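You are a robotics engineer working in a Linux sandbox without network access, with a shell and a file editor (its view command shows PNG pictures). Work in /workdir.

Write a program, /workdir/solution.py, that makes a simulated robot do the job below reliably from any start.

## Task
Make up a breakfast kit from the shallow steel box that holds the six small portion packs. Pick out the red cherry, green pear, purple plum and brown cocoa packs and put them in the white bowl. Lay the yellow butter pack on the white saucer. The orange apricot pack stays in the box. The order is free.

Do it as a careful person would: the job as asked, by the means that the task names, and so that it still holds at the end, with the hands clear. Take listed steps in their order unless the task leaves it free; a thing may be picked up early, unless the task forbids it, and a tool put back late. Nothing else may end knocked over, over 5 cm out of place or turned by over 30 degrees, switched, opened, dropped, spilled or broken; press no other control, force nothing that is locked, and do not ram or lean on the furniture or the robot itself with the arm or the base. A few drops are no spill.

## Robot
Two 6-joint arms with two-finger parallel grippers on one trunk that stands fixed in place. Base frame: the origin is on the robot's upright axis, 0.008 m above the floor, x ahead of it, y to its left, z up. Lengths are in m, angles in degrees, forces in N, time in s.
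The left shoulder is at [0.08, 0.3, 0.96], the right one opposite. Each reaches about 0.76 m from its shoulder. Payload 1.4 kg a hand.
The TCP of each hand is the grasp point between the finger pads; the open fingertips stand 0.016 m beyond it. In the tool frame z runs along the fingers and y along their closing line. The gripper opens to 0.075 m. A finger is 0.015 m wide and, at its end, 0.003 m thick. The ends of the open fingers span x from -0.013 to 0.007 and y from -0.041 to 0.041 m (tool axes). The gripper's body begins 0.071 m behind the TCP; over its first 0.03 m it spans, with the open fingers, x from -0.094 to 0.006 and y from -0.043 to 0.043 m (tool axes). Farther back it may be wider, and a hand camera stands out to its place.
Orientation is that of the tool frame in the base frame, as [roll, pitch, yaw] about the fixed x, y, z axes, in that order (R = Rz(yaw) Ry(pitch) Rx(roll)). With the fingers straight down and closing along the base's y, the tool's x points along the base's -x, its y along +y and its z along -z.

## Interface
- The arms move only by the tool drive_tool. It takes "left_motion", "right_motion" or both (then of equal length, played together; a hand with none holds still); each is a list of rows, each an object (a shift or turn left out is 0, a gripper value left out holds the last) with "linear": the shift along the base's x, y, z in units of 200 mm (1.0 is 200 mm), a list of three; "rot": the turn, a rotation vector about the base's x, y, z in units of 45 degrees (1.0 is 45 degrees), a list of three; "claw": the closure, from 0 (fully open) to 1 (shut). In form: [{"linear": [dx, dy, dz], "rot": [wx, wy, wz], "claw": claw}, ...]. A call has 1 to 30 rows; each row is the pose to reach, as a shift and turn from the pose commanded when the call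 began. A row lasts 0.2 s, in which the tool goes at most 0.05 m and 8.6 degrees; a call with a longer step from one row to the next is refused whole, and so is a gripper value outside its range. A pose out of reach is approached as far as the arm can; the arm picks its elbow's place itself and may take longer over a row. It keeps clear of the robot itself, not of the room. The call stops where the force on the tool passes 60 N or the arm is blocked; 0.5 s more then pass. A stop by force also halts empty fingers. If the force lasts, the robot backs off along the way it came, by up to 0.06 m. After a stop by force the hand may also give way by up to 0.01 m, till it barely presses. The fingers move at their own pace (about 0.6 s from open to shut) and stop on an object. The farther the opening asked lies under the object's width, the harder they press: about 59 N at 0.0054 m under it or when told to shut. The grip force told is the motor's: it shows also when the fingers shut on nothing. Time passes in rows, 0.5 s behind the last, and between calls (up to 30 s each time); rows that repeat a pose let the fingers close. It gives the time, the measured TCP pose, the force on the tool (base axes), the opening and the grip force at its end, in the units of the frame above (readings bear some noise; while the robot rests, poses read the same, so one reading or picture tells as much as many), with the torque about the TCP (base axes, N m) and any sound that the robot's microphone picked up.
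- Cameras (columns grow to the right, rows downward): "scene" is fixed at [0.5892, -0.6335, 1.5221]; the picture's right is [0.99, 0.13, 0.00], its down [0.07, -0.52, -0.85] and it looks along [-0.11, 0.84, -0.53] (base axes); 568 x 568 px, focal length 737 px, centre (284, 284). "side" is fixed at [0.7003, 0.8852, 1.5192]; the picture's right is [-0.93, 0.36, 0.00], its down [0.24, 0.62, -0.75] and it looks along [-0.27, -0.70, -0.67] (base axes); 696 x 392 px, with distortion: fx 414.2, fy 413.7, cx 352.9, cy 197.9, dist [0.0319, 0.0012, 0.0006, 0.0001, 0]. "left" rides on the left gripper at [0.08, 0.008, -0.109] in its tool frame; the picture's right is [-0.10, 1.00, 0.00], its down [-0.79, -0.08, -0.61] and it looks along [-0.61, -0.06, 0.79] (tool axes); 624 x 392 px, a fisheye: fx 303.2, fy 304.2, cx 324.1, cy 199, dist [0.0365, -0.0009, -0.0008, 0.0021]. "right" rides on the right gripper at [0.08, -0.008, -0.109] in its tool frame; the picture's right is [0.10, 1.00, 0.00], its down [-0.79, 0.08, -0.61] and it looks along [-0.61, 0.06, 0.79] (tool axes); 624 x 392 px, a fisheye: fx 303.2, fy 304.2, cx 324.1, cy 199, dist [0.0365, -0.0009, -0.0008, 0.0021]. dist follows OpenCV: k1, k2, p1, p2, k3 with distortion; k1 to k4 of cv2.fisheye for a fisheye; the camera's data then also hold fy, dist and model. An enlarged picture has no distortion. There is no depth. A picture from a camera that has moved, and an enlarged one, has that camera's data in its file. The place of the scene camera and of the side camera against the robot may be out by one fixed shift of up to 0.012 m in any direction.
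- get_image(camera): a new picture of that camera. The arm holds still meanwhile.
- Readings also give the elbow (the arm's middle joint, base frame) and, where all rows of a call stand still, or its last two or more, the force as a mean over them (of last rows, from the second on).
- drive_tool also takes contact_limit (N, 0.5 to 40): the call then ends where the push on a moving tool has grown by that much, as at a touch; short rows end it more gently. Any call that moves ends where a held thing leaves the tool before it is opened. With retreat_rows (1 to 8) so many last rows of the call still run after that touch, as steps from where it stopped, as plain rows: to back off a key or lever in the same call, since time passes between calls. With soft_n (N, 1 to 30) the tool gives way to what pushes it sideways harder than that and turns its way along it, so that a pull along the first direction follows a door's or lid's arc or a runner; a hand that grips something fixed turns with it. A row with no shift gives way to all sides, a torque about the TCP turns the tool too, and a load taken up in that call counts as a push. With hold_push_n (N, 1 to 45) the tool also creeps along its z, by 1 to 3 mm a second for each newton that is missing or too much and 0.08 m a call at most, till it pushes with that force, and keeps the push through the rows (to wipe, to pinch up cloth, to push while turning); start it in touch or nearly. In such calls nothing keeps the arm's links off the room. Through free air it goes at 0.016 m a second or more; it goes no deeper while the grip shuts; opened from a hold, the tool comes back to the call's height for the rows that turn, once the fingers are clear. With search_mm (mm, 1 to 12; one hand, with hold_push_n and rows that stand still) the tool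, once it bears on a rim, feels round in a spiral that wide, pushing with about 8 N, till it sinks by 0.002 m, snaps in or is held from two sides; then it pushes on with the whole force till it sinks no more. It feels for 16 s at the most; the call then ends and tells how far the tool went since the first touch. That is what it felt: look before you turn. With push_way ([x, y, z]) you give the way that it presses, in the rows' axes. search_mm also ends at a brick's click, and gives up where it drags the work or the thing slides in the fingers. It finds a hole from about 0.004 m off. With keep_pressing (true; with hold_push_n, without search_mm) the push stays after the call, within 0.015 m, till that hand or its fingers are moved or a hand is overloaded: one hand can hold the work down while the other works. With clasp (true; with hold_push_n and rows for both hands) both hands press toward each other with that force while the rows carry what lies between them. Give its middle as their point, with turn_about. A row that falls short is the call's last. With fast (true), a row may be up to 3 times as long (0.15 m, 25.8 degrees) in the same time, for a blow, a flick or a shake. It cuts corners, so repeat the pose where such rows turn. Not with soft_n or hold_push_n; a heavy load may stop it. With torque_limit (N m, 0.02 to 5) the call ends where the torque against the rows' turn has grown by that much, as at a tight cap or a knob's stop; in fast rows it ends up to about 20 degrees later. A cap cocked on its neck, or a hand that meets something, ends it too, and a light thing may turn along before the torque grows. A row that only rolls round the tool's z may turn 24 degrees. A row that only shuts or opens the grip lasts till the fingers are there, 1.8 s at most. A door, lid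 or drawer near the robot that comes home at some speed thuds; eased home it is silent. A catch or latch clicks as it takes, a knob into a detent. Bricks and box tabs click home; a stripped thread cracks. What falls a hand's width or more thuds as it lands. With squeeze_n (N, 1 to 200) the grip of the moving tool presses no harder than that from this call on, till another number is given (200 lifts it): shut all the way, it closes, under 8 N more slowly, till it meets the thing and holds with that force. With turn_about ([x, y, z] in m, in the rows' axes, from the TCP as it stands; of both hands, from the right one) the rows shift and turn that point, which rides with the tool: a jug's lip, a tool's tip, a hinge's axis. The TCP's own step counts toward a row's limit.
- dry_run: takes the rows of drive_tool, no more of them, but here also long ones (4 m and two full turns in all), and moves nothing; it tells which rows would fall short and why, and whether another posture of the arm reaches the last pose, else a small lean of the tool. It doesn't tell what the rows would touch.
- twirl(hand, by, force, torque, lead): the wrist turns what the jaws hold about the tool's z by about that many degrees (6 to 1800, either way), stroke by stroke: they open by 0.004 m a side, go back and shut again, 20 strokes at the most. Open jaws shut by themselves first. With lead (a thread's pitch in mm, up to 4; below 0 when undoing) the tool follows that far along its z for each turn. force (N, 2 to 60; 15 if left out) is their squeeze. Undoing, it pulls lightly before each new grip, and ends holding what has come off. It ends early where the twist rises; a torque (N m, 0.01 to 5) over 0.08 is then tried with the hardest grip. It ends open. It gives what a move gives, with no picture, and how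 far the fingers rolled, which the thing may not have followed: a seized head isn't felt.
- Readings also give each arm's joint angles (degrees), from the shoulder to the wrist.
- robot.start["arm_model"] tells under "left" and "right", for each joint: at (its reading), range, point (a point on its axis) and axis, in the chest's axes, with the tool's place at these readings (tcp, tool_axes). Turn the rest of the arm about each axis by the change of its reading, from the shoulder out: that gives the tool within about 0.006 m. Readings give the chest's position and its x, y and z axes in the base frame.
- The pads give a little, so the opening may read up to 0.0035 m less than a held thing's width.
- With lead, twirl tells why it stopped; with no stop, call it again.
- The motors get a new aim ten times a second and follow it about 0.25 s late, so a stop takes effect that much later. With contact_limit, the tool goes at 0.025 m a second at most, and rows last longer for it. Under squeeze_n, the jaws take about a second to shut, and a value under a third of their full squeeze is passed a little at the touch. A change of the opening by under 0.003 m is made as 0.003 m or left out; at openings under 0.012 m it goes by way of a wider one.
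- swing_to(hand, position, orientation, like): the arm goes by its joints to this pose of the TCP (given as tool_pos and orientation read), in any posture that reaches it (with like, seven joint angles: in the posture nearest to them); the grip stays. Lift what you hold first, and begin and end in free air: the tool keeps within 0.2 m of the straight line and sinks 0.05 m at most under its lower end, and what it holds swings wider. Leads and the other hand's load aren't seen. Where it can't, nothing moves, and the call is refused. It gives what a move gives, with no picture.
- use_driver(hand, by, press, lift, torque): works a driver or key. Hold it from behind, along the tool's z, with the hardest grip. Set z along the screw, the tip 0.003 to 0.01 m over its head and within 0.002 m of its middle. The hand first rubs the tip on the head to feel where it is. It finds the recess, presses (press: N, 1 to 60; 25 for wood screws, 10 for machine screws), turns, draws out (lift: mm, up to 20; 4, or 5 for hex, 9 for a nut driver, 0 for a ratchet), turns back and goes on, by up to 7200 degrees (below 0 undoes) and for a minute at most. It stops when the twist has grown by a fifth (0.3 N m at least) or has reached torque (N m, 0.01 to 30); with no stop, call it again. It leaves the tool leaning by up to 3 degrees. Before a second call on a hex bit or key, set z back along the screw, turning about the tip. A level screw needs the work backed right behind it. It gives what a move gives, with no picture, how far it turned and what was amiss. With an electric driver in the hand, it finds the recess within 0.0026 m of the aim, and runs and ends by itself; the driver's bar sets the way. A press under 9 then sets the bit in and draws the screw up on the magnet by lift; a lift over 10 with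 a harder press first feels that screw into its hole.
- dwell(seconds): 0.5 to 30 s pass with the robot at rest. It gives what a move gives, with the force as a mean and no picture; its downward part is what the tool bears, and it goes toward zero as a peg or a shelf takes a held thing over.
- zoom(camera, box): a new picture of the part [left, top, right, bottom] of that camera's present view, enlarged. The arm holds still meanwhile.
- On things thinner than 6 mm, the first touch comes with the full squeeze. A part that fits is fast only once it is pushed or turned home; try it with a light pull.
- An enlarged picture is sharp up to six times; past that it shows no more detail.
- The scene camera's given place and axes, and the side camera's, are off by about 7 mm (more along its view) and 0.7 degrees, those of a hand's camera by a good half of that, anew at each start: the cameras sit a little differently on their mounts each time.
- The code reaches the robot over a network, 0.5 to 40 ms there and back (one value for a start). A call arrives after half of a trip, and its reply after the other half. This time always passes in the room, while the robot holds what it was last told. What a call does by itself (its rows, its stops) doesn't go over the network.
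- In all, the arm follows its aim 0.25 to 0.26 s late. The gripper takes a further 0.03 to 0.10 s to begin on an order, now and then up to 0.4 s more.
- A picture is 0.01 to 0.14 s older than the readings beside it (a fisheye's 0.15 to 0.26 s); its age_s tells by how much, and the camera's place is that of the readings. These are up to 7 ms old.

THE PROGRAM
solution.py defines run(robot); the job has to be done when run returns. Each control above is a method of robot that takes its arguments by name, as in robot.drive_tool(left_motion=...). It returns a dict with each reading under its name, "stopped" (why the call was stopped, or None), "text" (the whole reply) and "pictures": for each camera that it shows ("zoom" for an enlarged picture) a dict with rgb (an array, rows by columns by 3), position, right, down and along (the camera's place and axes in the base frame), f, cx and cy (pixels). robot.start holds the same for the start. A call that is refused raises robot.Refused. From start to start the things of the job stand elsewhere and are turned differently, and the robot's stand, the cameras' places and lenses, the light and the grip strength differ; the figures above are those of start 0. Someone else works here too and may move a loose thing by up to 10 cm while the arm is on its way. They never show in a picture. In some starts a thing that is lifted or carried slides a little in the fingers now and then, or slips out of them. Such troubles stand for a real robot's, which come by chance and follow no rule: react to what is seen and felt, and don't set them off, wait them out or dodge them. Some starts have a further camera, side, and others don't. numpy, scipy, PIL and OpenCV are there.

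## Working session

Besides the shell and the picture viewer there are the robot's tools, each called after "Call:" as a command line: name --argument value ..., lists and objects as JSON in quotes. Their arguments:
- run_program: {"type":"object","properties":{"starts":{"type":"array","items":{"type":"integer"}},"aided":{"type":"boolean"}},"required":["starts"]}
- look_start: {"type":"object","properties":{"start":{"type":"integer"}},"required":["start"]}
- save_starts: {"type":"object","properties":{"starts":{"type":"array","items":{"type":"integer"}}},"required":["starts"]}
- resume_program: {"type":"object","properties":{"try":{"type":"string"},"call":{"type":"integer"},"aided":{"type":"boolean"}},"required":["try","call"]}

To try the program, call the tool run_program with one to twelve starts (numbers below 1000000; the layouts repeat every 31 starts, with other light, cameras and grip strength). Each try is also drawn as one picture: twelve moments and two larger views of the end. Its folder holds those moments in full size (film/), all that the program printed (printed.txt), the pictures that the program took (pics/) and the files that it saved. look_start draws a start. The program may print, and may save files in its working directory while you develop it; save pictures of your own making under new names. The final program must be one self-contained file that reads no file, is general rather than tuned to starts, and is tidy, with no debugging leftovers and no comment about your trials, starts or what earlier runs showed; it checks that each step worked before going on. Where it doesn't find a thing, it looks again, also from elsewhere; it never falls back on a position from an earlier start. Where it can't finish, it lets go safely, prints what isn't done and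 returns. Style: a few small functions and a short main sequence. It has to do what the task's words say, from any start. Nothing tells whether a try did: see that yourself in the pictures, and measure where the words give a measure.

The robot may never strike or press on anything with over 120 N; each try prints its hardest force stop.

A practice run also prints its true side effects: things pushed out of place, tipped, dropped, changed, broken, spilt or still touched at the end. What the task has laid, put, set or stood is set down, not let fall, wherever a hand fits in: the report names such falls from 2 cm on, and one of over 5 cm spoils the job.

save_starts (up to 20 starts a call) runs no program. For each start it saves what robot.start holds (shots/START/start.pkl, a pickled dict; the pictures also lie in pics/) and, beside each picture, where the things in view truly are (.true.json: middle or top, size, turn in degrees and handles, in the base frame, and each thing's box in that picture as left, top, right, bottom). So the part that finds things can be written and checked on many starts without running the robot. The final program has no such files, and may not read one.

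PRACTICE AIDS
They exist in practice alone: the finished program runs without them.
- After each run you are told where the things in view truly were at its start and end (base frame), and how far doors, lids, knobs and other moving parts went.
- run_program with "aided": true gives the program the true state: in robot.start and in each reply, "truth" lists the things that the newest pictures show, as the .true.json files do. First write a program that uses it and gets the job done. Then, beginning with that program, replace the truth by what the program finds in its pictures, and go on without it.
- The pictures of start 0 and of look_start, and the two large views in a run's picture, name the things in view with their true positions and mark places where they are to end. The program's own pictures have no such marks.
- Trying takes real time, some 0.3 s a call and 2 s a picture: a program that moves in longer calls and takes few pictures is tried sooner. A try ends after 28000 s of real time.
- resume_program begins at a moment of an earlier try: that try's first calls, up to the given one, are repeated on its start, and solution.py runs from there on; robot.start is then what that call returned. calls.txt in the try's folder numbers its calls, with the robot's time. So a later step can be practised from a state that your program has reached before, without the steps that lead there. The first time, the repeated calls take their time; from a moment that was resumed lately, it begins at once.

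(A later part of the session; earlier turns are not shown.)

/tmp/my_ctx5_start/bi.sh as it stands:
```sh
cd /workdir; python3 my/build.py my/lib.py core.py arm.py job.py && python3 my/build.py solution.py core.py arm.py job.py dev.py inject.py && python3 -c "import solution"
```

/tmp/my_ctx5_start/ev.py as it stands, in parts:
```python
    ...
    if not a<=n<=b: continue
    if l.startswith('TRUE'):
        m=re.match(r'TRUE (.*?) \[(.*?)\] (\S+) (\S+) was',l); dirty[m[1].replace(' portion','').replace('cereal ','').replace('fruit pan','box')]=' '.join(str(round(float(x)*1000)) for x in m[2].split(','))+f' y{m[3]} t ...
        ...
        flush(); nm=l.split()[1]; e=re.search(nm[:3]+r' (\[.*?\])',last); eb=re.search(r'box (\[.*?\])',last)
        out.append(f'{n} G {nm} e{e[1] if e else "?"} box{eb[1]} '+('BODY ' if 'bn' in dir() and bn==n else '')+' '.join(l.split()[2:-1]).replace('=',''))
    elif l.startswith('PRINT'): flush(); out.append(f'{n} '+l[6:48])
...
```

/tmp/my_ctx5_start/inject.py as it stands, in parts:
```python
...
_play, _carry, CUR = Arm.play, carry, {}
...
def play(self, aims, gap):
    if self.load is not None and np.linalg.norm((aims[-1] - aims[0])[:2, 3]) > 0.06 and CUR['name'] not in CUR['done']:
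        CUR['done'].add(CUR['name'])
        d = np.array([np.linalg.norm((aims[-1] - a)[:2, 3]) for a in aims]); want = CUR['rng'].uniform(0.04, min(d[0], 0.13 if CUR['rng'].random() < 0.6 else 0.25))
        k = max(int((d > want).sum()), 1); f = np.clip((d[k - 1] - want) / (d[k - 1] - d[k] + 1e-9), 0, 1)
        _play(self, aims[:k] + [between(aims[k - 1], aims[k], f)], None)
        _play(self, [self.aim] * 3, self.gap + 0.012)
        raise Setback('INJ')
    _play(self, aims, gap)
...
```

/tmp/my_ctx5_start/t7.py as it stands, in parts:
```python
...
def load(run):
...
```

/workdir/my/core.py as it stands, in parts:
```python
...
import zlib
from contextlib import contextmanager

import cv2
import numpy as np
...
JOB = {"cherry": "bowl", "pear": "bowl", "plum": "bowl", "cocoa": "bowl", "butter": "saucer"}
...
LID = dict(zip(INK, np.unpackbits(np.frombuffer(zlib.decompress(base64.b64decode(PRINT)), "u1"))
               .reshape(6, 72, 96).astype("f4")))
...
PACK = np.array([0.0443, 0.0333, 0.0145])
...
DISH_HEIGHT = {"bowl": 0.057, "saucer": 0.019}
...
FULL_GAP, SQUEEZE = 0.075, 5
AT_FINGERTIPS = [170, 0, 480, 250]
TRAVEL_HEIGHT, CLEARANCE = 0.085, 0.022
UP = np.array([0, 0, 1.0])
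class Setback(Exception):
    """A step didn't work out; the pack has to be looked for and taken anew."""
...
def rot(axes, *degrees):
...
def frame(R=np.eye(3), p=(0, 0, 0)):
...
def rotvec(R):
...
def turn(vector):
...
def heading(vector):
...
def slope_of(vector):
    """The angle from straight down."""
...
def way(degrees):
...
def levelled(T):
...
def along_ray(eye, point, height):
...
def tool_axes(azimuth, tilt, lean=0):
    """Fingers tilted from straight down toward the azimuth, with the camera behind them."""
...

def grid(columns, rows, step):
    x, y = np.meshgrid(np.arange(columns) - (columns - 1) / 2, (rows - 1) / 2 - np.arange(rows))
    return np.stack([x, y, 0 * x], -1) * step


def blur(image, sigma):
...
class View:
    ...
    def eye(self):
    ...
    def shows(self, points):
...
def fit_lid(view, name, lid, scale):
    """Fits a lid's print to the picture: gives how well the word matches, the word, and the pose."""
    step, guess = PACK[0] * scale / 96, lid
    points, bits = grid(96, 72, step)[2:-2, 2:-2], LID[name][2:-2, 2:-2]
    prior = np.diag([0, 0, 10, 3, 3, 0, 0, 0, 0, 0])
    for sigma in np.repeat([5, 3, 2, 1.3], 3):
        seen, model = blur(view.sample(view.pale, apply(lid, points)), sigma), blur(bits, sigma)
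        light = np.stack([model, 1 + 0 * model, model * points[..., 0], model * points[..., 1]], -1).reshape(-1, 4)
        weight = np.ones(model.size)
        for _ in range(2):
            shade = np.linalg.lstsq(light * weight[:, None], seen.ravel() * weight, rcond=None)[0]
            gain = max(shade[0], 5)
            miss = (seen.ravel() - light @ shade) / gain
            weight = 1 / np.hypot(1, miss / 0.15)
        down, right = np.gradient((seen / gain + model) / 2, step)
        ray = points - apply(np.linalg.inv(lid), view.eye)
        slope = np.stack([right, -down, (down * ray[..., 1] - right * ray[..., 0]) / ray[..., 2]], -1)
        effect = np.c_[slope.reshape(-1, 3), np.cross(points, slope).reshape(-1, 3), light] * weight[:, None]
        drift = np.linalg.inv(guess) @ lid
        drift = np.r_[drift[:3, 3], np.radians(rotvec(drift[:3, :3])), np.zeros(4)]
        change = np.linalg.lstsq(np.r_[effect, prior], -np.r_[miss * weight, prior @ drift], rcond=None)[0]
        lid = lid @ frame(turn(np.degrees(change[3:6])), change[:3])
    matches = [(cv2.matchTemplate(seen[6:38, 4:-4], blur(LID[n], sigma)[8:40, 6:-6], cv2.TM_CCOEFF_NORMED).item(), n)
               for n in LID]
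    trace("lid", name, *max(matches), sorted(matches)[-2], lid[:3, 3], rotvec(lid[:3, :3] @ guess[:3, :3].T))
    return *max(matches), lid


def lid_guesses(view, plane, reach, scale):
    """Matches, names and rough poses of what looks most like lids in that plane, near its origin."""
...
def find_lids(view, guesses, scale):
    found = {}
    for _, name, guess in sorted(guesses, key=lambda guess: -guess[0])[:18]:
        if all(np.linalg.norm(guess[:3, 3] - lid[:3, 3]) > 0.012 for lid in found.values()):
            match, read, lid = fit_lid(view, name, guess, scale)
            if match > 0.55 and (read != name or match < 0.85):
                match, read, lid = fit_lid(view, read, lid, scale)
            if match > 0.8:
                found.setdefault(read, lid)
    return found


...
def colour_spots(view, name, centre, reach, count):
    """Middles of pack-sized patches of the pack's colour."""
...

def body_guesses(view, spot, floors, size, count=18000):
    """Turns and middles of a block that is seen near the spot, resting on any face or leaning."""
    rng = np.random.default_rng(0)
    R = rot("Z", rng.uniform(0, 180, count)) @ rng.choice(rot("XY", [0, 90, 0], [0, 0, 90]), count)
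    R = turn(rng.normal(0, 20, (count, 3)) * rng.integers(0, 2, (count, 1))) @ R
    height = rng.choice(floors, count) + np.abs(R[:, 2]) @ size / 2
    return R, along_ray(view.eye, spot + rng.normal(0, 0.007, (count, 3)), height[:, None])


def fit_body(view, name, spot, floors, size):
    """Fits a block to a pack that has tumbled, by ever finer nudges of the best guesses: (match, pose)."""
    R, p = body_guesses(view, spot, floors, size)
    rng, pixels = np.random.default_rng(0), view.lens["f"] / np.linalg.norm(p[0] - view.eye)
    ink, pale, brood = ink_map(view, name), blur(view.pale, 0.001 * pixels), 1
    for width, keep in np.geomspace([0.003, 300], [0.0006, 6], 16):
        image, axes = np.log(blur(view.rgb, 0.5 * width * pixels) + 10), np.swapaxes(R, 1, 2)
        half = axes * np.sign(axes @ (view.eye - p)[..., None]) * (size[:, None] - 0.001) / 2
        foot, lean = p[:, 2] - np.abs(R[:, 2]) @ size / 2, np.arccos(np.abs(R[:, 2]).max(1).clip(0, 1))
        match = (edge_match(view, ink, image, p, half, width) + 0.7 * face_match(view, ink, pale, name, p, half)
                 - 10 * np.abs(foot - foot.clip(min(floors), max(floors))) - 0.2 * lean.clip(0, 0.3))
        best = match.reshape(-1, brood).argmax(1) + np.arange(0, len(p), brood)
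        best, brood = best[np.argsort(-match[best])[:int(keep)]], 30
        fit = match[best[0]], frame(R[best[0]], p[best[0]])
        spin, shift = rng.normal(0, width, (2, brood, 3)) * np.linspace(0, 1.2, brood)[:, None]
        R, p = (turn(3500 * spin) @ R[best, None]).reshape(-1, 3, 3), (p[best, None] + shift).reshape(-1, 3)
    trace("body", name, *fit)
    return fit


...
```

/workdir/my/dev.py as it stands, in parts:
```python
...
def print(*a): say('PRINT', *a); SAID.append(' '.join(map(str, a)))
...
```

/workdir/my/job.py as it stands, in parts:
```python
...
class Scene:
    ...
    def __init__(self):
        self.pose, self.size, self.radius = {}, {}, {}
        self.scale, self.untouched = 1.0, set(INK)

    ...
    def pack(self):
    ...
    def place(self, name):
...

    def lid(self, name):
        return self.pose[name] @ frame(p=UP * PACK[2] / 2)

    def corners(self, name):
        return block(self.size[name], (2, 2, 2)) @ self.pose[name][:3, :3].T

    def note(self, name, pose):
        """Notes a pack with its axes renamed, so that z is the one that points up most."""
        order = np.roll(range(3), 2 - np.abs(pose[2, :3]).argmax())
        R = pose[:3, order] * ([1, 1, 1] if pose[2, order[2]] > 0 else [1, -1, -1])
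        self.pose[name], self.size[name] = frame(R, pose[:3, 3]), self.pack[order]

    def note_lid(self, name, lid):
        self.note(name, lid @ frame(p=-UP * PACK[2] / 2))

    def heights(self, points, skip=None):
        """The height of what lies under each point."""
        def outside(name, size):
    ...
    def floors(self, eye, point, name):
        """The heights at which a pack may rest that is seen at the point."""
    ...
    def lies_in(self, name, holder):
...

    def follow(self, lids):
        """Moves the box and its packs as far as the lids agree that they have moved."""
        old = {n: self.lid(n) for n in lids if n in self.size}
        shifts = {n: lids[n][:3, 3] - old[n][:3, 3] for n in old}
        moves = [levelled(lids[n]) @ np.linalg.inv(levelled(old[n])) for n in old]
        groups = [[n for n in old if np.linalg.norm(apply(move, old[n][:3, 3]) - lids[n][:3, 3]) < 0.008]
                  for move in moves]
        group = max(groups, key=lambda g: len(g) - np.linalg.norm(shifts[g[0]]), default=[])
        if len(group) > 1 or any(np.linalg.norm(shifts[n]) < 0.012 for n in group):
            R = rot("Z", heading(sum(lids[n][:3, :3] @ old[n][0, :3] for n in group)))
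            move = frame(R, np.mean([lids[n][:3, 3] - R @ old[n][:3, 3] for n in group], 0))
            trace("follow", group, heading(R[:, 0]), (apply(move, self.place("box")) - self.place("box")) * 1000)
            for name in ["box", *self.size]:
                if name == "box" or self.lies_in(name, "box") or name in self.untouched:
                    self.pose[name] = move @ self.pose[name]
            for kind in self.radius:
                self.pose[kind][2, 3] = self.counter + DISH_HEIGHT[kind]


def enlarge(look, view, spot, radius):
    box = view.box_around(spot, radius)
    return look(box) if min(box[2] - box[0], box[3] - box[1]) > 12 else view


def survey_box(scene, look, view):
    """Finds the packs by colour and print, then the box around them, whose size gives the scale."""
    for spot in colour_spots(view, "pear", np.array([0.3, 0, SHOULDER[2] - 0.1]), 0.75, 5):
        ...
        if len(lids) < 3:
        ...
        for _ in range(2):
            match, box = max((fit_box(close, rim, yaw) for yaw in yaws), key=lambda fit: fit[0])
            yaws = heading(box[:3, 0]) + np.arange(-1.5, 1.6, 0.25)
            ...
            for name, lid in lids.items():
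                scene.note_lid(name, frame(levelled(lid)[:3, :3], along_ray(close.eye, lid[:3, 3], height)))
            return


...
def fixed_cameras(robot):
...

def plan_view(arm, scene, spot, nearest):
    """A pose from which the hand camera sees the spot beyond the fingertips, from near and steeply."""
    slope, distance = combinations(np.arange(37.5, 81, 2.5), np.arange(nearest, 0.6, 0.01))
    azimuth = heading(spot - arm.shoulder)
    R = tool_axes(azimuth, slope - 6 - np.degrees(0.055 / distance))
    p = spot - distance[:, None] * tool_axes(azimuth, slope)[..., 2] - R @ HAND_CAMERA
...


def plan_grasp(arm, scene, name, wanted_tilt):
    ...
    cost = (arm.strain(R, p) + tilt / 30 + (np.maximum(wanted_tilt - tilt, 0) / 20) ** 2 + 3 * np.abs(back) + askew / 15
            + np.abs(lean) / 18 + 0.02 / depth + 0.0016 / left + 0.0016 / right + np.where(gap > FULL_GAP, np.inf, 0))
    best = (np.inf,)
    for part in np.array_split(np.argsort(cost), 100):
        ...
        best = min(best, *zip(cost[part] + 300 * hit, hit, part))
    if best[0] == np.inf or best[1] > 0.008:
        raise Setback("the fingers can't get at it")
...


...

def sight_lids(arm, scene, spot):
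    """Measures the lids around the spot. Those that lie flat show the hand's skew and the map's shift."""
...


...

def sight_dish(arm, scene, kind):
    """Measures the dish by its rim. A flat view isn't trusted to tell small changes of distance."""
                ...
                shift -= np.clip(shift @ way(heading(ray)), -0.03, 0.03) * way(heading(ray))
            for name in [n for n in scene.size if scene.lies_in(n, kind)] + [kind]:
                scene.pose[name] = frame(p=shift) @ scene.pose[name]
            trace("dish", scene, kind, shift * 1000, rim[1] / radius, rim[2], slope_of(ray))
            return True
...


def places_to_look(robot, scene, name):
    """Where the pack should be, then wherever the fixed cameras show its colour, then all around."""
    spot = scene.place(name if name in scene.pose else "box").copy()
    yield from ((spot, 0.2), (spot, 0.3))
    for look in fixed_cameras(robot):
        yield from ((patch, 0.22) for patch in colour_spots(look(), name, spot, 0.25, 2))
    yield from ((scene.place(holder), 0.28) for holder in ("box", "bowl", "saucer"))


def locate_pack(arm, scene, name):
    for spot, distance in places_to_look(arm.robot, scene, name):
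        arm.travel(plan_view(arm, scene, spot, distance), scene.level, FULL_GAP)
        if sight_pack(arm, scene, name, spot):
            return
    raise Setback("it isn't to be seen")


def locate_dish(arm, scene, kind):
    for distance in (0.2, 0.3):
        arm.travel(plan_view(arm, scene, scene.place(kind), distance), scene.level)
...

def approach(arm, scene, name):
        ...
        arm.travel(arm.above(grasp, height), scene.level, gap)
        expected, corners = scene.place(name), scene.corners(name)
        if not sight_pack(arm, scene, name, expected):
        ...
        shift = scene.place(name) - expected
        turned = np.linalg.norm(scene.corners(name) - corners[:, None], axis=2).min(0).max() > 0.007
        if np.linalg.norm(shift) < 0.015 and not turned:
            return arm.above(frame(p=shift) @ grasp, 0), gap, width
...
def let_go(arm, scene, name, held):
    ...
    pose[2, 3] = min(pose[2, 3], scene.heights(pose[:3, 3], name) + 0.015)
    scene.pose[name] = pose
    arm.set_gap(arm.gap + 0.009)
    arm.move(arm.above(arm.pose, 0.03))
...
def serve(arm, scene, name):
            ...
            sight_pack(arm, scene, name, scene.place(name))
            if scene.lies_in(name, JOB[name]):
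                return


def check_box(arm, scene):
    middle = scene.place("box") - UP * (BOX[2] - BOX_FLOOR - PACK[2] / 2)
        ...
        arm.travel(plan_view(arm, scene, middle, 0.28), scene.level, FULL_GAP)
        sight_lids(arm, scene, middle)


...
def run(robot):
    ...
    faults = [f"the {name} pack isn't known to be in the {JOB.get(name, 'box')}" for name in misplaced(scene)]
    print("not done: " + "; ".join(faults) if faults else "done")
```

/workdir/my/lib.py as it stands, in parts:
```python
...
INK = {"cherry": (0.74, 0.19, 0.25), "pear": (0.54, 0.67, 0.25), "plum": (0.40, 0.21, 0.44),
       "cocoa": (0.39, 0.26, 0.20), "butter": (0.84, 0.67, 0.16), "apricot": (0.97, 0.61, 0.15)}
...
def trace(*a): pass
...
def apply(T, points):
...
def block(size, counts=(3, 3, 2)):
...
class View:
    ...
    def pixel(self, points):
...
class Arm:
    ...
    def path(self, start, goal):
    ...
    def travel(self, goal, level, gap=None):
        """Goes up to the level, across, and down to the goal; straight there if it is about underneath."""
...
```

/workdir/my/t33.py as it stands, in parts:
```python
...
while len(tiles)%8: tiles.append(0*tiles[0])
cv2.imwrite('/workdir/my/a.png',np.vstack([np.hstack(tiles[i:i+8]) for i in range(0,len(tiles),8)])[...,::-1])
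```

```bash
cd /workdir && sed -i "s/\.replace('=',''))/.replace('=','').replace(' sw0','').replace(' lean0','').replace(' back0 ',' ').replace(' sh1','').replace(' hit0 ',' ').replace(' l11 r11',''))/" my/ev.py && sed -i "s/^flush(); print.*/flush(); print(re.sub(r'(\\\\d\\\\.\\\\d)\\\\d+',r'\\\\1','\\\\n'.join(out)).replace(\"the fingers didn't get hold of it\",'MISS'))/" my/ev.py && python3 my/ev.py 018_start49 0 290
```

```text
   T side plate 627 -265 625 y-79 t0
11 G cherry e[ 3 -1 0] box[8 3 0] 2.8 az5.7 w34 tilt30 askew0.0
   T cherry 574 378 874 y9 t90
24 cherry: INJ
28 G cherry e[-5 -5 8] box[14 0 2] BODY 2 az14.7 w14.5 tilt30 askew1.9
31 G cherry e[5 3 0] box[18 5 1] BODY 2.3 hit0.9 az12.6 w14.5 tilt30 askew1.4
   T cherry 563 355 914 y-7 t179
40 cherry: MISS
   T cherry 663 398 888 y8 t46
50 G cherry e[0 1 3] box[14 -1 3] BODY 4.9 az12.1 w14.5 lean10 tilt37.5 askew33.5
   T cherry 662 401 883 y7 t18 | bowl 662 423 886 y-78 t0
56 cherry: MISS
   T cherry 664 407 878 y10 t0
61 G cherry e[1 2 2] box[15 0 3] 5.3 hit0.4 az14.4 w34 lean-10 tilt37.5 sh0.6 l11 r5 askew9.6
   T cherry 660 440 878 y9 t0 | side plate 631 -463 625 y-84 t0
82 G pear e[ 3 -2 2] box[3 2 2] 2.8 az5.7 w34 tilt30 askew0.0
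   T side plate 627 -265 625 y-79 t0 | pear 642 325 894 y-175 t0
95 pear: INJ
99 G pear e[ 4 -3 3] box[ 9 -2 8] 2.8 az9.5 w34 tilt32.5 askew0.7
   T pear 660 408 885 y-176 t29 | side plate 631 -463 625 y-84 t0
120 G plum e[ 2 -3 3] box[-4 0 2] 2.8 az5.6 w34 tilt30 askew0.0
   T side plate 631 -463 625 y-84 t0 | plum 660 397 895 y178 t30
133 plum: INJ
137 G plum e[-1 5 2] box[-4 1 4] BODY 5.9 hit0.1 az-2.3 w34 sw-20 lean10 tilt35 back0.2 askew27.4
   T cherry 659 438 878 y6 t0 | bowl 659 421 886 y-81 t0 | pear 656 407 886 y-174 t30
143 plum: MISS
148 G plum e[-1 3 1] box[-4 1 4] 6.1 hit3.2 az-5.2 w34 lean10 tilt30 askew20.1
   T pear 657 414 889 y-173 t49 | plum 658 396 890 y-175 t49
156 plum: MISS
   T side plate 631 -463 625 y-84 t0
175 plum: it isn't to be seen
   T side plate 631 -463 625 y-84 t0
179 G cocoa e[ 4 -1 2] box[-4 -9 11] 4.6 hit2.8 az5.8 w34 tilt35 sh0.6 askew0.0
   T side plate 631 -463 625 y-84 t0 | cocoa 650 377 910 y178 t14
193 cocoa: INJ
197 G cocoa e[1 3 3] box[ -4 -11 14] 3.5 az4.0 w34 tilt35 askew10.3
   T cherry 657 448 878 y11 t0 | bowl 659 431 886 y-76 t0 | pear 659 425 889 y-170 t62 | plum 662 409 889 y-170 t62 | cocoa 659 386 903 y-173 t50
204 cocoa: MISS
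   T side plate 627 -265 625 y-79 t0
211 G cocoa e[-23 6 10] box[ -4 -11 14] BODY 4.3 az39.3 w34 sw-20 tilt32.5 sh0.6 askew32.6
   T cherry 656 496 878 y4 t0 | bowl 657 479 886 y-84 t0 | pear 655 473 889 y-176 t63 | plum 656 457 889 y-176 t63 | cocoa 656 433 901 y-177 t56
223 cocoa: MISS
235 G cocoa e[-102 182 -3] box[ -4 -11 14] BODY 2.3 az2.0 w14.5 tilt35 askew7.0
252 cocoa: MISS
   T side plate 627 -265 625 y-79 t0
257 butter: the fingers can't get at it
   T side plate 627 -265 625 y-79 t0
261 butter: the fingers can't get at it
   T side plate 627 -265 625 y-79 t0
265 butter: the fingers can't get at it
   T side plate 627 -265 625 y-79 t0
269 butter: the fingers can't get at it
   T side plate 631 -463 625 y-84 t0
275 G cherry e[1 9 1] box[-4 -5 11] 7.4 hit7.5 az8.7 w34 sw20 lean-10 tilt37.5 l11 r8 askew22.4
282 cherry: MISS
287 cherry: the fingers can't get at it
```

```bash
cd /workdir && cat > my/t41.py <<'E'
import re,glob,numpy as np
for f in sorted(glob.glob('runs/*/trace.txt')):
    L=[re.sub(' +',' ',l.strip()) for l in open(f)]
    for i,l in enumerate(L):
        if l.startswith('#') and 'held thing' in l:
            g=[x for x in L[:i] if x.startswith('grasp')][-1]; nm=g.split()[1]
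            k=0; gaps=[]
            for x in L[:i][::-1]:
                if x.startswith('#') and ' to ' in x:
                    gp=float(re.search(r'gap (\S+)',x)[1])
                    if gaps and abs(gp-gaps[-1])>0.004: break
                    gaps.append(gp)
            T=[x for x in L[:i] if x.startswith('TRUE '+nm)][-2:]
            print(f.split('/')[1][1:].replace('_start','/'),nm,'move',len(gaps),'row',re.search(r'row (\d+)',l)[1],'gaps',gaps[::-1],' > '.join(re.sub(r'TRUE \w+ portion|was.*|0\.|,','',t) for t in T))
E
python3 my/t41.py
```

```text
09/1 pear move 1 row 6 gaps [0.0334]  [581 158 867] -172 0 
10/1 cherry move 1 row 6 gaps [0.0334]  [575 24 867] 176 0 
10/1 plum move 2 row 14 gaps [0.0334, 0.0334]  [569 078 949] 176 0  >  [604 36 863] 158 180 
11/1 butter move 1 row 3 gaps [0.0334] 
14/41 cherry move 1 row 4 gaps [0.034]  [538 333 864] -175 0 
14/41 butter move 2 row 5 gaps [0.034, 0.034]  [606 349 884] -174 0  >  [597 342 864] -173 0 
15/51 cherry move 2 row 7 gaps [0.0452, 0.0452]  [61 292 877] 19 180  >  [608 292 887] 19 179 
15/51 plum move 2 row 6 gaps [0.0343, 0.0343]  [579 062 901] 175 1  >  [578 066 881] 165 0 
15/52 plum move 2 row 3 gaps [0.0362, 0.0362]  [672 346 865] 174 180  >  [665 344 878] 174 178 
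16/48 cocoa move 1 row 4 gaps [0.0323]  [666 226 88] 179 0 
18/48 cherry move 1 row 4 gaps [0.0327] 
18/48 butter move 3 row 7 gaps [0.0327, 0.0327, 0.0327]  [65 193 933] 3 92  >  [635 153 894] -53 90 
18/52 pear move 1 row 6 gaps [0.0444]  [572 359 865] 170 180  >  [565 363 865] -179 180 
```

```bash
cd /workdir && sed -i "s/^    if l.startswith('TRUE'):/    if l.startswith('TRUE side'): pass\n    elif l.startswith('TRUE'):/" my/ev.py; python3 my/ev.py 018_start48; echo; python3 my/ev.py 018_start52
```

```text
11 G cherry e[4 1 5] box[4 2 6] 2.3 az-0.1 w32.2 tilt20 askew0.2
21 cherry: stopped in row 4 (left hand): the 
26 G cherry e[4 1 4] box[5 2 5] 2.3 az-0.3 w32.2 tilt20 askew0.1
   T cherry 588 403 876 y-107 t0
38 cherry: INJ
42 G cherry e[-18 0 22] box[6 4 6] BODY 4.0 az73.3 w14.5 lean-10 tilt27.5 askew27.3
45 G cherry e[5 7 5] box[6 4 6] 3.6 hit0.7 az74.2 w32.2 tilt45 l5 r8 askew0.7
53 cherry: MISS
60 G cherry e[-18 1 21] box[6 6 6] BODY 4.1 az-107 w14.5 sw20 lean10 tilt15 askew32.9
   T cherry 622 403 876 y-95 t0 | bowl 570 490 898 y-55 t0
73 cherry: MISS
78 G pear e[ 4 -1 4] box[3 0 5] 2.5 hit0.4 az0.2 w32.2 tilt20 askew0.1
   T pear 611 256 880 y179 t0
80 G pear e[ 4 -1 3] box[3 0 5] 2.5 az0.7 w32.2 tilt25 askew0.0
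   T pear 604 321 880 y-172 t0
94 pear: INJ
98 G pear e[3 2 5] box[4 2 5] 2.4 az8.7 w32.2 tilt22.5 askew0.0
   T pear 564 506 890 y-162 t0
120 G plum e[ 2 -1 6] box[ 0 -2 6] 2.4 az-0.2 w32.2 tilt22.5 askew0.0
   T plum 577 477 890 y-161 t0
133 plum: INJ
137 G plum e[ 5 7 10] box[ 3 -7 6] BODY 5.4 hit0.4 az110 w42.8 sw-20 lean-10 tilt30 l5 r5 askew21.6
   T bowl 575 490 898 y-58 t0 | pear 572 506 890 y-164 t0 | plum 580 476 899 y122 t22
159 G cocoa e[ 4 -5 8] box[ 4 -6 8] 2.8 az-0.8 w32.2 tilt35 askew0.0
   T cocoa 591 287 889 y53 t90
172 cocoa: INJ
176 G cocoa e[ 2 3 10] box[ 4 -7 10] BODY 2.5 az56.4 w14.5 tilt27.5 l3 r11 askew4.3
   T cocoa 536 497 905 y84 t58
198 G butter e[4 3 6] box[4 2 7] 3.0 az-0.3 w32.2 tilt35 l5 r11 askew1.7e-05
   T butter 660 192 894 y-35 t90
211 butter: INJ
215 G butter e[4 2 7] box[3 0 8] BODY 2.3 hit0.0 az12.9 w32.2 tilt37.5 l11 r8 askew3.3
   T apricot 669 142 880 y179 t0
222 butter: MISS
227 G butter e[3 2 7] box[ 6 -1 7] BODY 2.2 az14.5 w32.2 tilt37.5 l11 r8 askew2.5
   T butter 635 153 894 y-53 t90
239 butter: stopped in row 7 (left hand): the 
243 G butter e[-5 -1 9] box[ 6 -1 7] BODY 1.7 az-3.5 w32.2 tilt30 askew0.2
246 G butter e[ 9 -12 10] box[ 6 -1 7] BODY 2.1 az-3.2 w32.2 tilt35 l11 r5 askew0.1
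   T butter 555 -8 900 y-51 t95
270 G cherry e[6 7 6] box[ 6 -3 6] 4.6 az86.4 w32.2 sw-20 tilt42.5 l11 r8 askew20
   T bowl 575 495 898 y-56 t0 | pear 572 511 890 y-162 t0 | plum 582 478 898 y118 t21 | cocoa 536 500 905 y89 t56 | cherry 573 470 911 y-156 t21
290 done

11 G cherry e[ 2 0 -1] box[ 1 -1 -2] 2.4 az-2.5 w32.6 tilt20 askew0.0
   T cherry 582 452 879 y-158 t0
23 cherry: INJ
27 G cherry e[ 4 -1 -1] box[-1 -4 -3] BODY 2.5 az20.7 w32.6 tilt25 l8 r11 askew0.0
   T cherry 574 460 879 y-162 t0
48 G pear e[ 2 -1 -2] box[ 2 -2 -2] 2.4 az-2.6 w32.6 tilt20 askew0.0
   T pear 575 372 865 y-167 t180
61 pear: INJ
65 G pear e[ 2 -2 1] box[-1 -4 -2] BODY 4.6 az-78.9 w43.4 sw-20 lean10 tilt12.5 l8 r8 askew25.2
   T cherry 572 471 879 y-159 t0 | bowl 578 458 887 y-69 t0 | pear 565 363 865 y-179 t180
78 pear: stopped in row 6 (left hand): the he
83 G pear e[ 3 -3 -1] box[ 0 -5 -2] BODY 3.9 az90.1 w43.4 lean-10 tilt17.5 askew14.8
86 G pear e[ -4 -17 18] box[ 0 -5 -2] BODY 2.5 az74.3 w32.6 lean-10 tilt15 l11 r8 askew6.4
   T pear 592 368 865 y168 t180
94 pear: MISS
99 G pear e[ 5 -2 -3] box[-1 -5 -2] BODY 4.1 hit1.1 az77.7 w43.4 lean-10 tilt20 askew13.2
   T cherry 575 476 879 y-156 t0 | bowl 583 466 887 y-66 t0 | pear 591 449 888 y114 t155
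122 G plum e[ 1 -1 -1] box[ 3 -2 -2] 2.5 az-2.9 w32.6 tilt25 askew0.2
   T plum 596 432 890 y-157 t56 | cherry 575 483 879 y-155 t0 | pear 587 464 892 y113 t149
135 plum: INJ
141 G plum e[ 6 1 -7] box[-2 -3 -4] BODY 7.0 hit7.3 az21.4 w14.5 sw-20 lean10 tilt27.5 sh0.6 askew30.4
   T cherry 589 478 879 y-158 t0 | bowl 593 460 887 y-67 t0 | pear 603 457 893 y142 t90 | plum 582 475 903 y-161 t90
165 G cocoa e[ 3 -1 -2] box[ 2 0 -2] 2.8 az-2.5 w32.6 tilt35 askew0.0
   T cocoa 633 329 895 y-164 t0
178 cocoa: INJ
182 G cocoa e[ 3 -1 -2] box[-1 -2 -3] 2.7 az14.5 w32.6 tilt32.5 askew0.1
   T cocoa 601 439 888 y-155 t90
202 G butter e[ 3 1 -11] box[-1 -1 -3] BODY 4.8 hit2.5 az-2.4 w32.6 tilt32.5 sh0.6 l5 r11 askew0.0
   T butter 558 -18 874 y139 t0
215 butter: INJ
219 G butter e[ 3 1 -3] box[ 5 1 -1] BODY 3.7 az-42.1 w32.6 tilt35 sh0.6 askew0.0
   T butter 545 -29 876 y147 t2
239 done
```

```bash
cd /workdir && cat > my/t42.py <<'E'
import sys;sys.path.insert(0,'my')
from t7 import *
tiles=[]; W=240
for arg in sys.argv[1:]:
    run,items=arg.split(':'); L={e['n']:e for e in load(glob.glob('runs/'+run.replace('/','_start'))[0])}
    for it in items.split(','):
        n,name=it.split('/'); e=L[int(n)]; v=e['view']; name=[k for k in INK if k.startswith(name)][0]; c=np.array(e['truth'][name+' portion']['centre'])
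        px=v.pixel(c); k=W/2/(v.lens['f']*0.06/np.linalg.norm(v.eye-c)); im=cv2.warpAffine(v.rgb,np.array([[k,0,W/2-px[0]*k],[0,k,W/2-px[1]*k]]),(W,W)).astype('u1'); txt=''
        for _,m,T in e.get('fits',[]):
            P=block(e['scene'].pack,(2,2,2)); q=((v.pixel(apply(T,P))-px)*k+W/2).round().astype(int); far=np.linalg.norm(apply(T,P)-v.eye,axis=1).argmax(); txt+=' %.2f'%m
            for a in range(8):
                for b in range(a):
                    if (P[a]!=P[b]).sum()==1 and far not in(a,b): cv2.line(im,tuple(q[a]),tuple(q[b]),(0,255,255),1)
        im=cv2.rotate(im,cv2.ROTATE_180); cv2.putText(im,f"{run[4:]}#{n}{txt}",(2,14),0,0.5,(255,255,0),1); tiles.append(im)
C=min(len(tiles),5)
while len(tiles)%C: tiles.append(0*tiles[0])
cv2.imwrite('my/a.png',np.vstack([np.hstack(tiles[i:i+C]) for i in range(0,len(tiles),C)])[...,::-1])
E
python3 my/t42.py 018/52:202/b,219/b,27/ch,86/pe,83/pe 018/48:42/ch,45/ch,60/ch,137/pl 018/49:211/co; grep -B9 '#202 packs\|#219 packs\|#27 packs' runs/018_start52/trace.txt | grep ' lid \|packs' | cut -c1-130 | sed 's/\(0\.[0-9][0-9]\)[0-9]*,/\1/'
```

```text
      lid butter 0.954 butter (0.51 'cherry') [0.656 0.287 0.874] [ 0.52  -0.21  -0.146]
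  #27 packs skew [ 0.3 -0.8 -0. ] but [ 3 -4 -3] box [-1 -4 -3]
      lid cherry 0.986 cherry (0.61 'apricot') [0.586 0.451 0.885] [-0.647 -0.176 -0.001]
  #27 packs skew [ 0.3 -0.8 -0. ] che [ 4 -1 -1] box [-1 -4 -3]
      lid cocoa 0.696 cocoa (0.64 'butter') [0.65  0.288 0.87 ] [ 0.879 -3.891 -2.262]
      lid cocoa 0.696 cocoa (0.64 'butter') [0.65  0.288 0.87 ] [ 0.019 -0.029  0.003]
      lid apricot 0.568 apricot (0.48 'cherry') [0.661 0.192 0.873] [ 2.185 14.644  2.18 ]
  #202 packs skew [ 0.1 -1.   0. ] box [-1 -1 -3]
      lid butter 0.97 butter (0.47 'cherry') [0.655 0.288 0.865] [-1.446 -1.818 -0.204]
  #202 packs skew [ 0.1 -1.   0. ] but [  3   1 -11] box [-1 -1 -3]
      lid cocoa 0.684 cocoa (0.67 'butter') [ 0.557 -0.014  0.883] [-2.208 -1.913 -2.399]
      lid cocoa 0.684 cocoa (0.67 'butter') [ 0.557 -0.014  0.883] [-0.01  -0.013 -0.   ]
      lid apricot 0.953 apricot (0.66 'cherry') [0.652 0.109 0.875] [0.195 0.107 0.251]
  #219 packs skew [-0.1 -1.1  0. ] apr [ 5  0 -1] box [ 5  1 -1]
      lid butter 0.97 butter (0.47 'cherry') [ 0.561 -0.017  0.879] [-0.691  0.755 -1.055]
  #219 packs skew [-0.1 -1.1  0. ] but [ 3  1 -3] box [ 5  1 -1]
```

View /workdir/my/a.png

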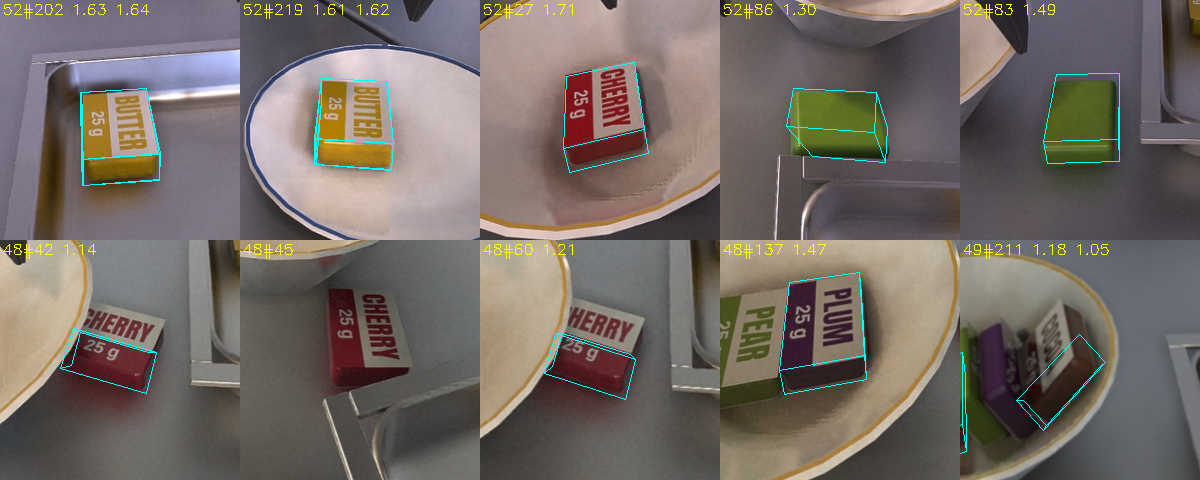

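```bash
cd /workdir && grep -B3 '#235 packs' runs/018_start49/trace.txt | grep body; python3 - <<'E'
def sub(s,a,b):
    assert s.count(a)==1,(s.count(a),a); return s.replace(a,b)
p='my/core.py'; s=open(p).read()
s=sub(s,'''def grid(columns''','''def spread(R, size):
    """How a block's bulk spreads in space: the same for all turns that look alike."""
    return R * (size / PACK[0]) ** 2 @ np.swapaxes(R, -1, -2)


def grid(columns''')
s=sub(s,'''    """Fits a lid's print to the picture: gives how well the word matches, the word, and the pose."""''','''    """Fits a lid's print to the picture: gives how well it matches, the words that match best, and the pose."""''')
s=sub(s,'''    matches = [(cv2.matchTemplate(seen[6:38, 4:-4], blur(LID[n], sigma)[8:40, 6:-6], cv2.TM_CCOEFF_NORMED).item(), n)
               for n in LID]
    trace("lid", name, *max(matches), sorted(matches)[-2], lid[:3, 3], rotvec(lid[:3, :3] @ guess[:3, :3].T))
    return *max(matches), lid
''','''    match = {n: cv2.matchTemplate(seen[6:38, 4:-4], blur(LID[n], sigma)[8:40, 6:-6], cv2.TM_CCOEFF_NORMED).item()
             for n in LID}
    trace("lid", name, match[name], max(match, key=match.get), lid[:3, 3], rotvec(lid[:3, :3] @ guess[:3, :3].T))
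    return match[name], sorted(LID, key=match.get, reverse=True), lid
''')
s=sub(s,'''            match, read, lid = fit_lid(view, name, guess, scale)
            if match > 0.55 and (read != name or match < 0.85):
                match, read, lid = fit_lid(view, read, lid, scale)
            if match > 0.8:
                found.setdefault(read, lid)
''','''            match, words, lid = fit_lid(view, name, guess, scale)
            if match > 0.4 and (words[0] != name or match < 0.85):
                match, words, lid = max((fit_lid(view, n, lid, scale) for n in words[:2]), key=itemgetter(0))
            if match > 0.8:
                found.setdefault(words[0], lid)
''')
s=sub(s,'from contextlib import contextmanager\n','from contextlib import contextmanager\nfrom operator import itemgetter\n')
s=sub(s,'sorted(guesses, key=lambda guess: -guess[0])','sorted(guesses, key=itemgetter(0), reverse=True)')
s=sub(s,'''def body_guesses(view, spot, floors, size, count=18000):
    """Turns and middles of a block that is seen near the spot, resting on any face or leaning."""''','''def body_guesses(view, spot, floors, size, hunch, count=18000):
    """Turns and middles of a block seen near the spot: on any face, leaning, or turned as the hunch has it."""''')
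s=sub(s,'''    height = rng.choice(floors, count)''','''    R[::20] = hunch
    height = rng.choice(floors, count)''')
s=sub(s,"def fit_body(view, name, spot, floors, size):","def fit_body(view, name, spot, floors, size, hunch):")
s=sub(s,"body_guesses(view, spot, floors, size)\n","body_guesses(view, spot, floors, size, hunch)\n")
s=sub(s,'''- 0.2 * lean.clip(0, 0.3))''','''- 0.2 * lean.clip(0, 0.3)
                 + 0.15 * np.exp(-50 * ((spread(R, size) - spread(hunch, size)) ** 2).sum((1, 2))))''')
open(p,'w').write(s)

p='my/job.py'; s=open(p).read()
s=s.replace("key=lambda fit: fit[0]","key=itemgetter(0)")
s=sub(s,'''        self.pose, self.size, self.radius = {}, {}, {}
        self.scale, self.untouched = 1.0, set(INK)''','''        self.pose, self.size, self.radius, self.seat = {}, {}, {}, {}
        self.hunch = dict.fromkeys(INK, np.eye(3))
        self.scale, self.untouched, self.tumbled = 1.0, set(INK), set()''')
s=sub(s,'''    def corners(self, name):
        return block(self.size[name], (2, 2, 2)) @ self.pose[name][:3, :3].T

''','')
s=sub(s,'''        self.pose[name], self.size[name] = frame(R, pose[:3, 3]), self.pack[order]
''','''        self.pose[name], self.size[name], self.hunch[name] = frame(R, pose[:3, 3]), self.pack[order], pose[:3, :3]
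        self.tumbled.add(name)
''')
s=sub(s,'''        self.note(name, lid @ frame(p=-UP * PACK[2] / 2))
''','''        self.note(name, lid @ frame(p=-UP * PACK[2] / 2))
        if lid[2, 2] > 0.8:
            self.tumbled.remove(name)
''')
a=s.index('    def follow('); b=s.index('def enlarge(')
s=s[:a]+'''    def within_bounds(self, point):
        """Whether a pack may have got there."""
        return any(np.linalg.norm((point - self.place(holder))[:2]) < reach
                   for holder, reach in (("box", 0.22), ("bowl", 0.12), ("saucer", 0.14)))

    def follow(self, lids):
        """Moves the box and its packs as far as the lids agree that their seats in it have moved."""
        old = {n: self.pose["box"] @ self.seat[n] for n in lids if n in self.seat}
        shift = {n: np.linalg.norm((lids[n] - old[n])[:2, 3]) for n in old}
        moves = [levelled(lids[n]) @ np.linalg.inv(levelled(old[n])) for n in old]
        groups = [[n for n in old if np.linalg.norm((move @ old[n] - lids[n])[:3, 3]) < 0.008] for move in moves]
        group = max(groups, key=lambda g: len(g) - shift[g[0]], default=[])
        if len(group) > 1 or any(shift[n] < 0.018 for n in group):
            R = rot("Z", heading(sum(lids[n][:3, :3] @ old[n][0, :3] for n in group)))
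            move = frame(R, np.mean([lids[n][:3, 3] - R @ old[n][:3, 3] for n in group], 0))
            trace("follow", group, heading(R[:, 0]), (apply(move, self.place("box")) - self.place("box")) * 1000)
            self.shift("box", move)
            self.note_seats({n: lids[n] for n in lids if n not in group})
            for kind in self.radius:
                self.shift(kind, frame(p=UP * (self.counter + DISH_HEIGHT[kind] - self.place(kind)[2])))

    def note_seats(self, lids):
        self.seat.update({name: np.linalg.inv(self.pose["box"]) @ lid for name, lid in lids.items()})

    def shift(self, holder, move):
        for name in [n for n in self.size if self.lies_in(n, holder)] + [holder]:
            self.pose[name] = move @ self.pose[name]


'''+s[b:]
s=sub(s,'''    def lid(self, name):
        return self.pose[name] @ frame(p=UP * PACK[2] / 2)

''','''    def lid(self, name):
        return frame(self.hunch[name], self.place(name)) @ frame(p=UP * PACK[2] / 2)

''')
s=sub(s,'''along_ray(close.eye, lid[:3, 3], height)))
''','''along_ray(close.eye, lid[:3, 3], height)))
            scene.note_seats({name: scene.lid(name) for name in lids})
''')
s=sub(s,'''            for name in [n for n in scene.size if scene.lies_in(n, kind)] + [kind]:
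                scene.pose[name] = frame(p=shift) @ scene.pose[name]
''','''            scene.shift(kind, frame(p=shift))
''')
s=sub(s,"def plan_view(arm, scene, spot, nearest):","def plan_view(arm, scene, spot, nearest, swing=0):")
s=sub(s,'''    azimuth = heading(spot - arm.shoulder)
    R = tool_axes(azimuth, slope''','''    azimuth = heading(spot - arm.shoulder) + swing
    R = tool_axes(azimuth, slope''')
s=sub(s,"+ np.abs(lean) / 18 + 0.02 / depth + 0.0016 / left + 0.0016 / right + np.where(gap > FULL_GAP, np.inf, 0))","""+ np.abs(lean) / 18 + 0.02 / depth + 0.0016 / left + 0.0016 / right + np.where(gap > FULL_GAP, np.inf, 0)
            - 0.5 * way(azimuth + swivel) @ way(heading(scene.place(name) - arm.shoulder)))""")
s=sub(s,"if best[0] == np.inf or best[1] > 0.008:","if best[0] == np.inf or best[1] > (0.003 if scene.lies_in(name, JOB[name]) else 0.008):")
a=s.index('def sight_lids('); b=s.index('def sight_dish(')
s=s[:a]+'''def read_lids(arm, scene, view, guesses):
    """Measures lids. Those that lie flat show the hand's skew and the map's shift."""
    lids = find_lids(view, guesses, scene.scale)
    flat = [n for n in lids if n in scene.untouched and lids[n][2, 2] > 0.98]
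    if flat:
        R, tcp = turn(np.degrees(np.cross(np.median([lids[n][:3, 2] for n in flat], 0), UP))), arm.pose[:3, 3]
        fix = frame(R, tcp - R @ tcp)
        arm.skew, view.pose, lids = R @ arm.skew, fix @ view.pose, {n: fix @ lid for n, lid in lids.items()}
        scene.follow({n: lids[n] for n in flat})
    for name, lid in lids.items():
        scene.note_lid(name, lid)
    trace("packs", arm, scene, list(lids))
    return lids


def sight_lids(arm, scene, view, spot):
    known = [(0.6, n, scene.lid(n)) for n in scene.size if view.shows(scene.place(n))]
    guesses = lid_guesses(view, frame(p=spot + UP * PACK[2] / 2), 0.15, scene.scale)
    return read_lids(arm, scene, view, [*guesses, *known])


def sight_pack(arm, scene, name, spot):
    """Measures the pack by its print or, where that doesn't show, by its colour and edges."""
    view = arm.look(AT_FINGERTIPS)
    if name in sight_lids(arm, scene, view, spot):
        return True
    fits = [fit_body(view, name, patch, scene.floors(view.eye, patch, name), scene.pack, scene.hunch[name])
            for patch in colour_spots(view, name, spot, 0.11, 2)
            if slope_of(patch - view.eye) < 70 and scene.within_bounds(patch)]
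    match, pose = max(fits, key=itemgetter(0), default=(0, None))
    if match < LIKELY:
        return False
    faces = [pose @ frame(R, R @ UP * PACK[2] / 2) for R in rot("XZ", [0, 0, 180, 180], [0, 180, 0, 180])]
    if name in read_lids(arm, scene, view, [(1, name, T) for T in faces if T[:3, 2] @ (view.eye - T[:3, 3]) > 0]):
        return True
    scene.hunch[name] = pose[:3, :3]
    if match > SURE:
        scene.note(name, pose)
        trace("packs", arm, scene, [name])
    return match > SURE


'''+s[b:]
a=s.index('def places_to_look('); b=s.index('def locate_dish(')
s=s[:a]+'''def places_to_look(robot, scene, name):
    """Where the pack should be, then wherever the fixed cameras show its colour, then all around."""
    spot = scene.place(name if name in scene.pose else "box").copy()
    yield spot
    for look in fixed_cameras(robot):
        yield from filter(scene.within_bounds, colour_spots(look(), name, spot, 0.25, 2))
    yield from map(scene.place, ("box", "bowl", "saucer"))


def locate_pack(arm, scene, name):
    for spot in places_to_look(arm.robot, scene, name):
        for distance, swing in ((0.2, 0), (0.22, 40), (0.22, -40), (0.3, 0)):
            arm.travel(plan_view(arm, scene, spot, distance, swing), scene.level, FULL_GAP)
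            if sight_pack(arm, scene, name, spot):
                return
    raise Setback("it isn't to be seen")


'''+s[b:]
s=sub(s,"expected, corners = scene.place(name), scene.corners(name)","expected, bulk = scene.place(name), spread(scene.hunch[name], scene.pack)")
s=sub(s,'''        turned = np.linalg.norm(scene.corners(name) - corners[:, None], axis=2).min(0).max() > 0.007
        if np.linalg.norm(shift) < 0.015 and not turned:''','''        if np.linalg.norm(shift) < 0.015 and np.linalg.norm(spread(scene.hunch[name], scene.pack) - bulk) < 0.17:''')
s=sub(s,'''        sight_lids(arm, scene, middle)
''','''        sight_lids(arm, scene, arm.look(AT_FINGERTIPS), middle)
''')
s=sub(s,'''            if scene.lies_in(name, JOB[name]):
                return

''','''            if scene.lies_in(name, JOB[name]):
                return
        check_box(arm, scene)

''')
s=sub(s,'''    scene.pose[name] = pose
    arm.set_gap''','''    scene.hunch[name], scene.pose[name] = pose[:3, :3] @ scene.pose[name][:3, :3].T @ scene.hunch[name], pose
    arm.set_gap''')
s=sub(s,'''    print("not done: "''','''    faults += ["the butter pack isn't known to lie lid up"] * ("butter" in scene.tumbled)
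    print("not done: "''')
open(p,'w').write(s)
p='my/core.py'; s=open(p).read()
s=sub(s,"AT_FINGERTIPS =","LIKELY, SURE = 1.05, 1.35\nAT_FINGERTIPS =")
open(p,'w').write(s)
p='my/inject.py'; s=open(p).read()
s=s.replace("want = CUR['rng'].uniform(0.04, min(d[0], 0.13 if CUR['rng'].random() < 0.6 else 0.25))","want = CUR['rng'].uniform(0.06, min(d[0], 0.16 if CUR['rng'].random() < 0.5 else 0.3))")
open(p,'w').write(s)
E
sh my/bi.sh
```

```text
   body cocoa 0.843 [0.557 0.614 0.896] tilt 78
   body cocoa 1.04 [0.608 0.614 0.894] tilt 83.1
   body cocoa 1.17 [0.554 0.615 0.898] tilt 82.9
```

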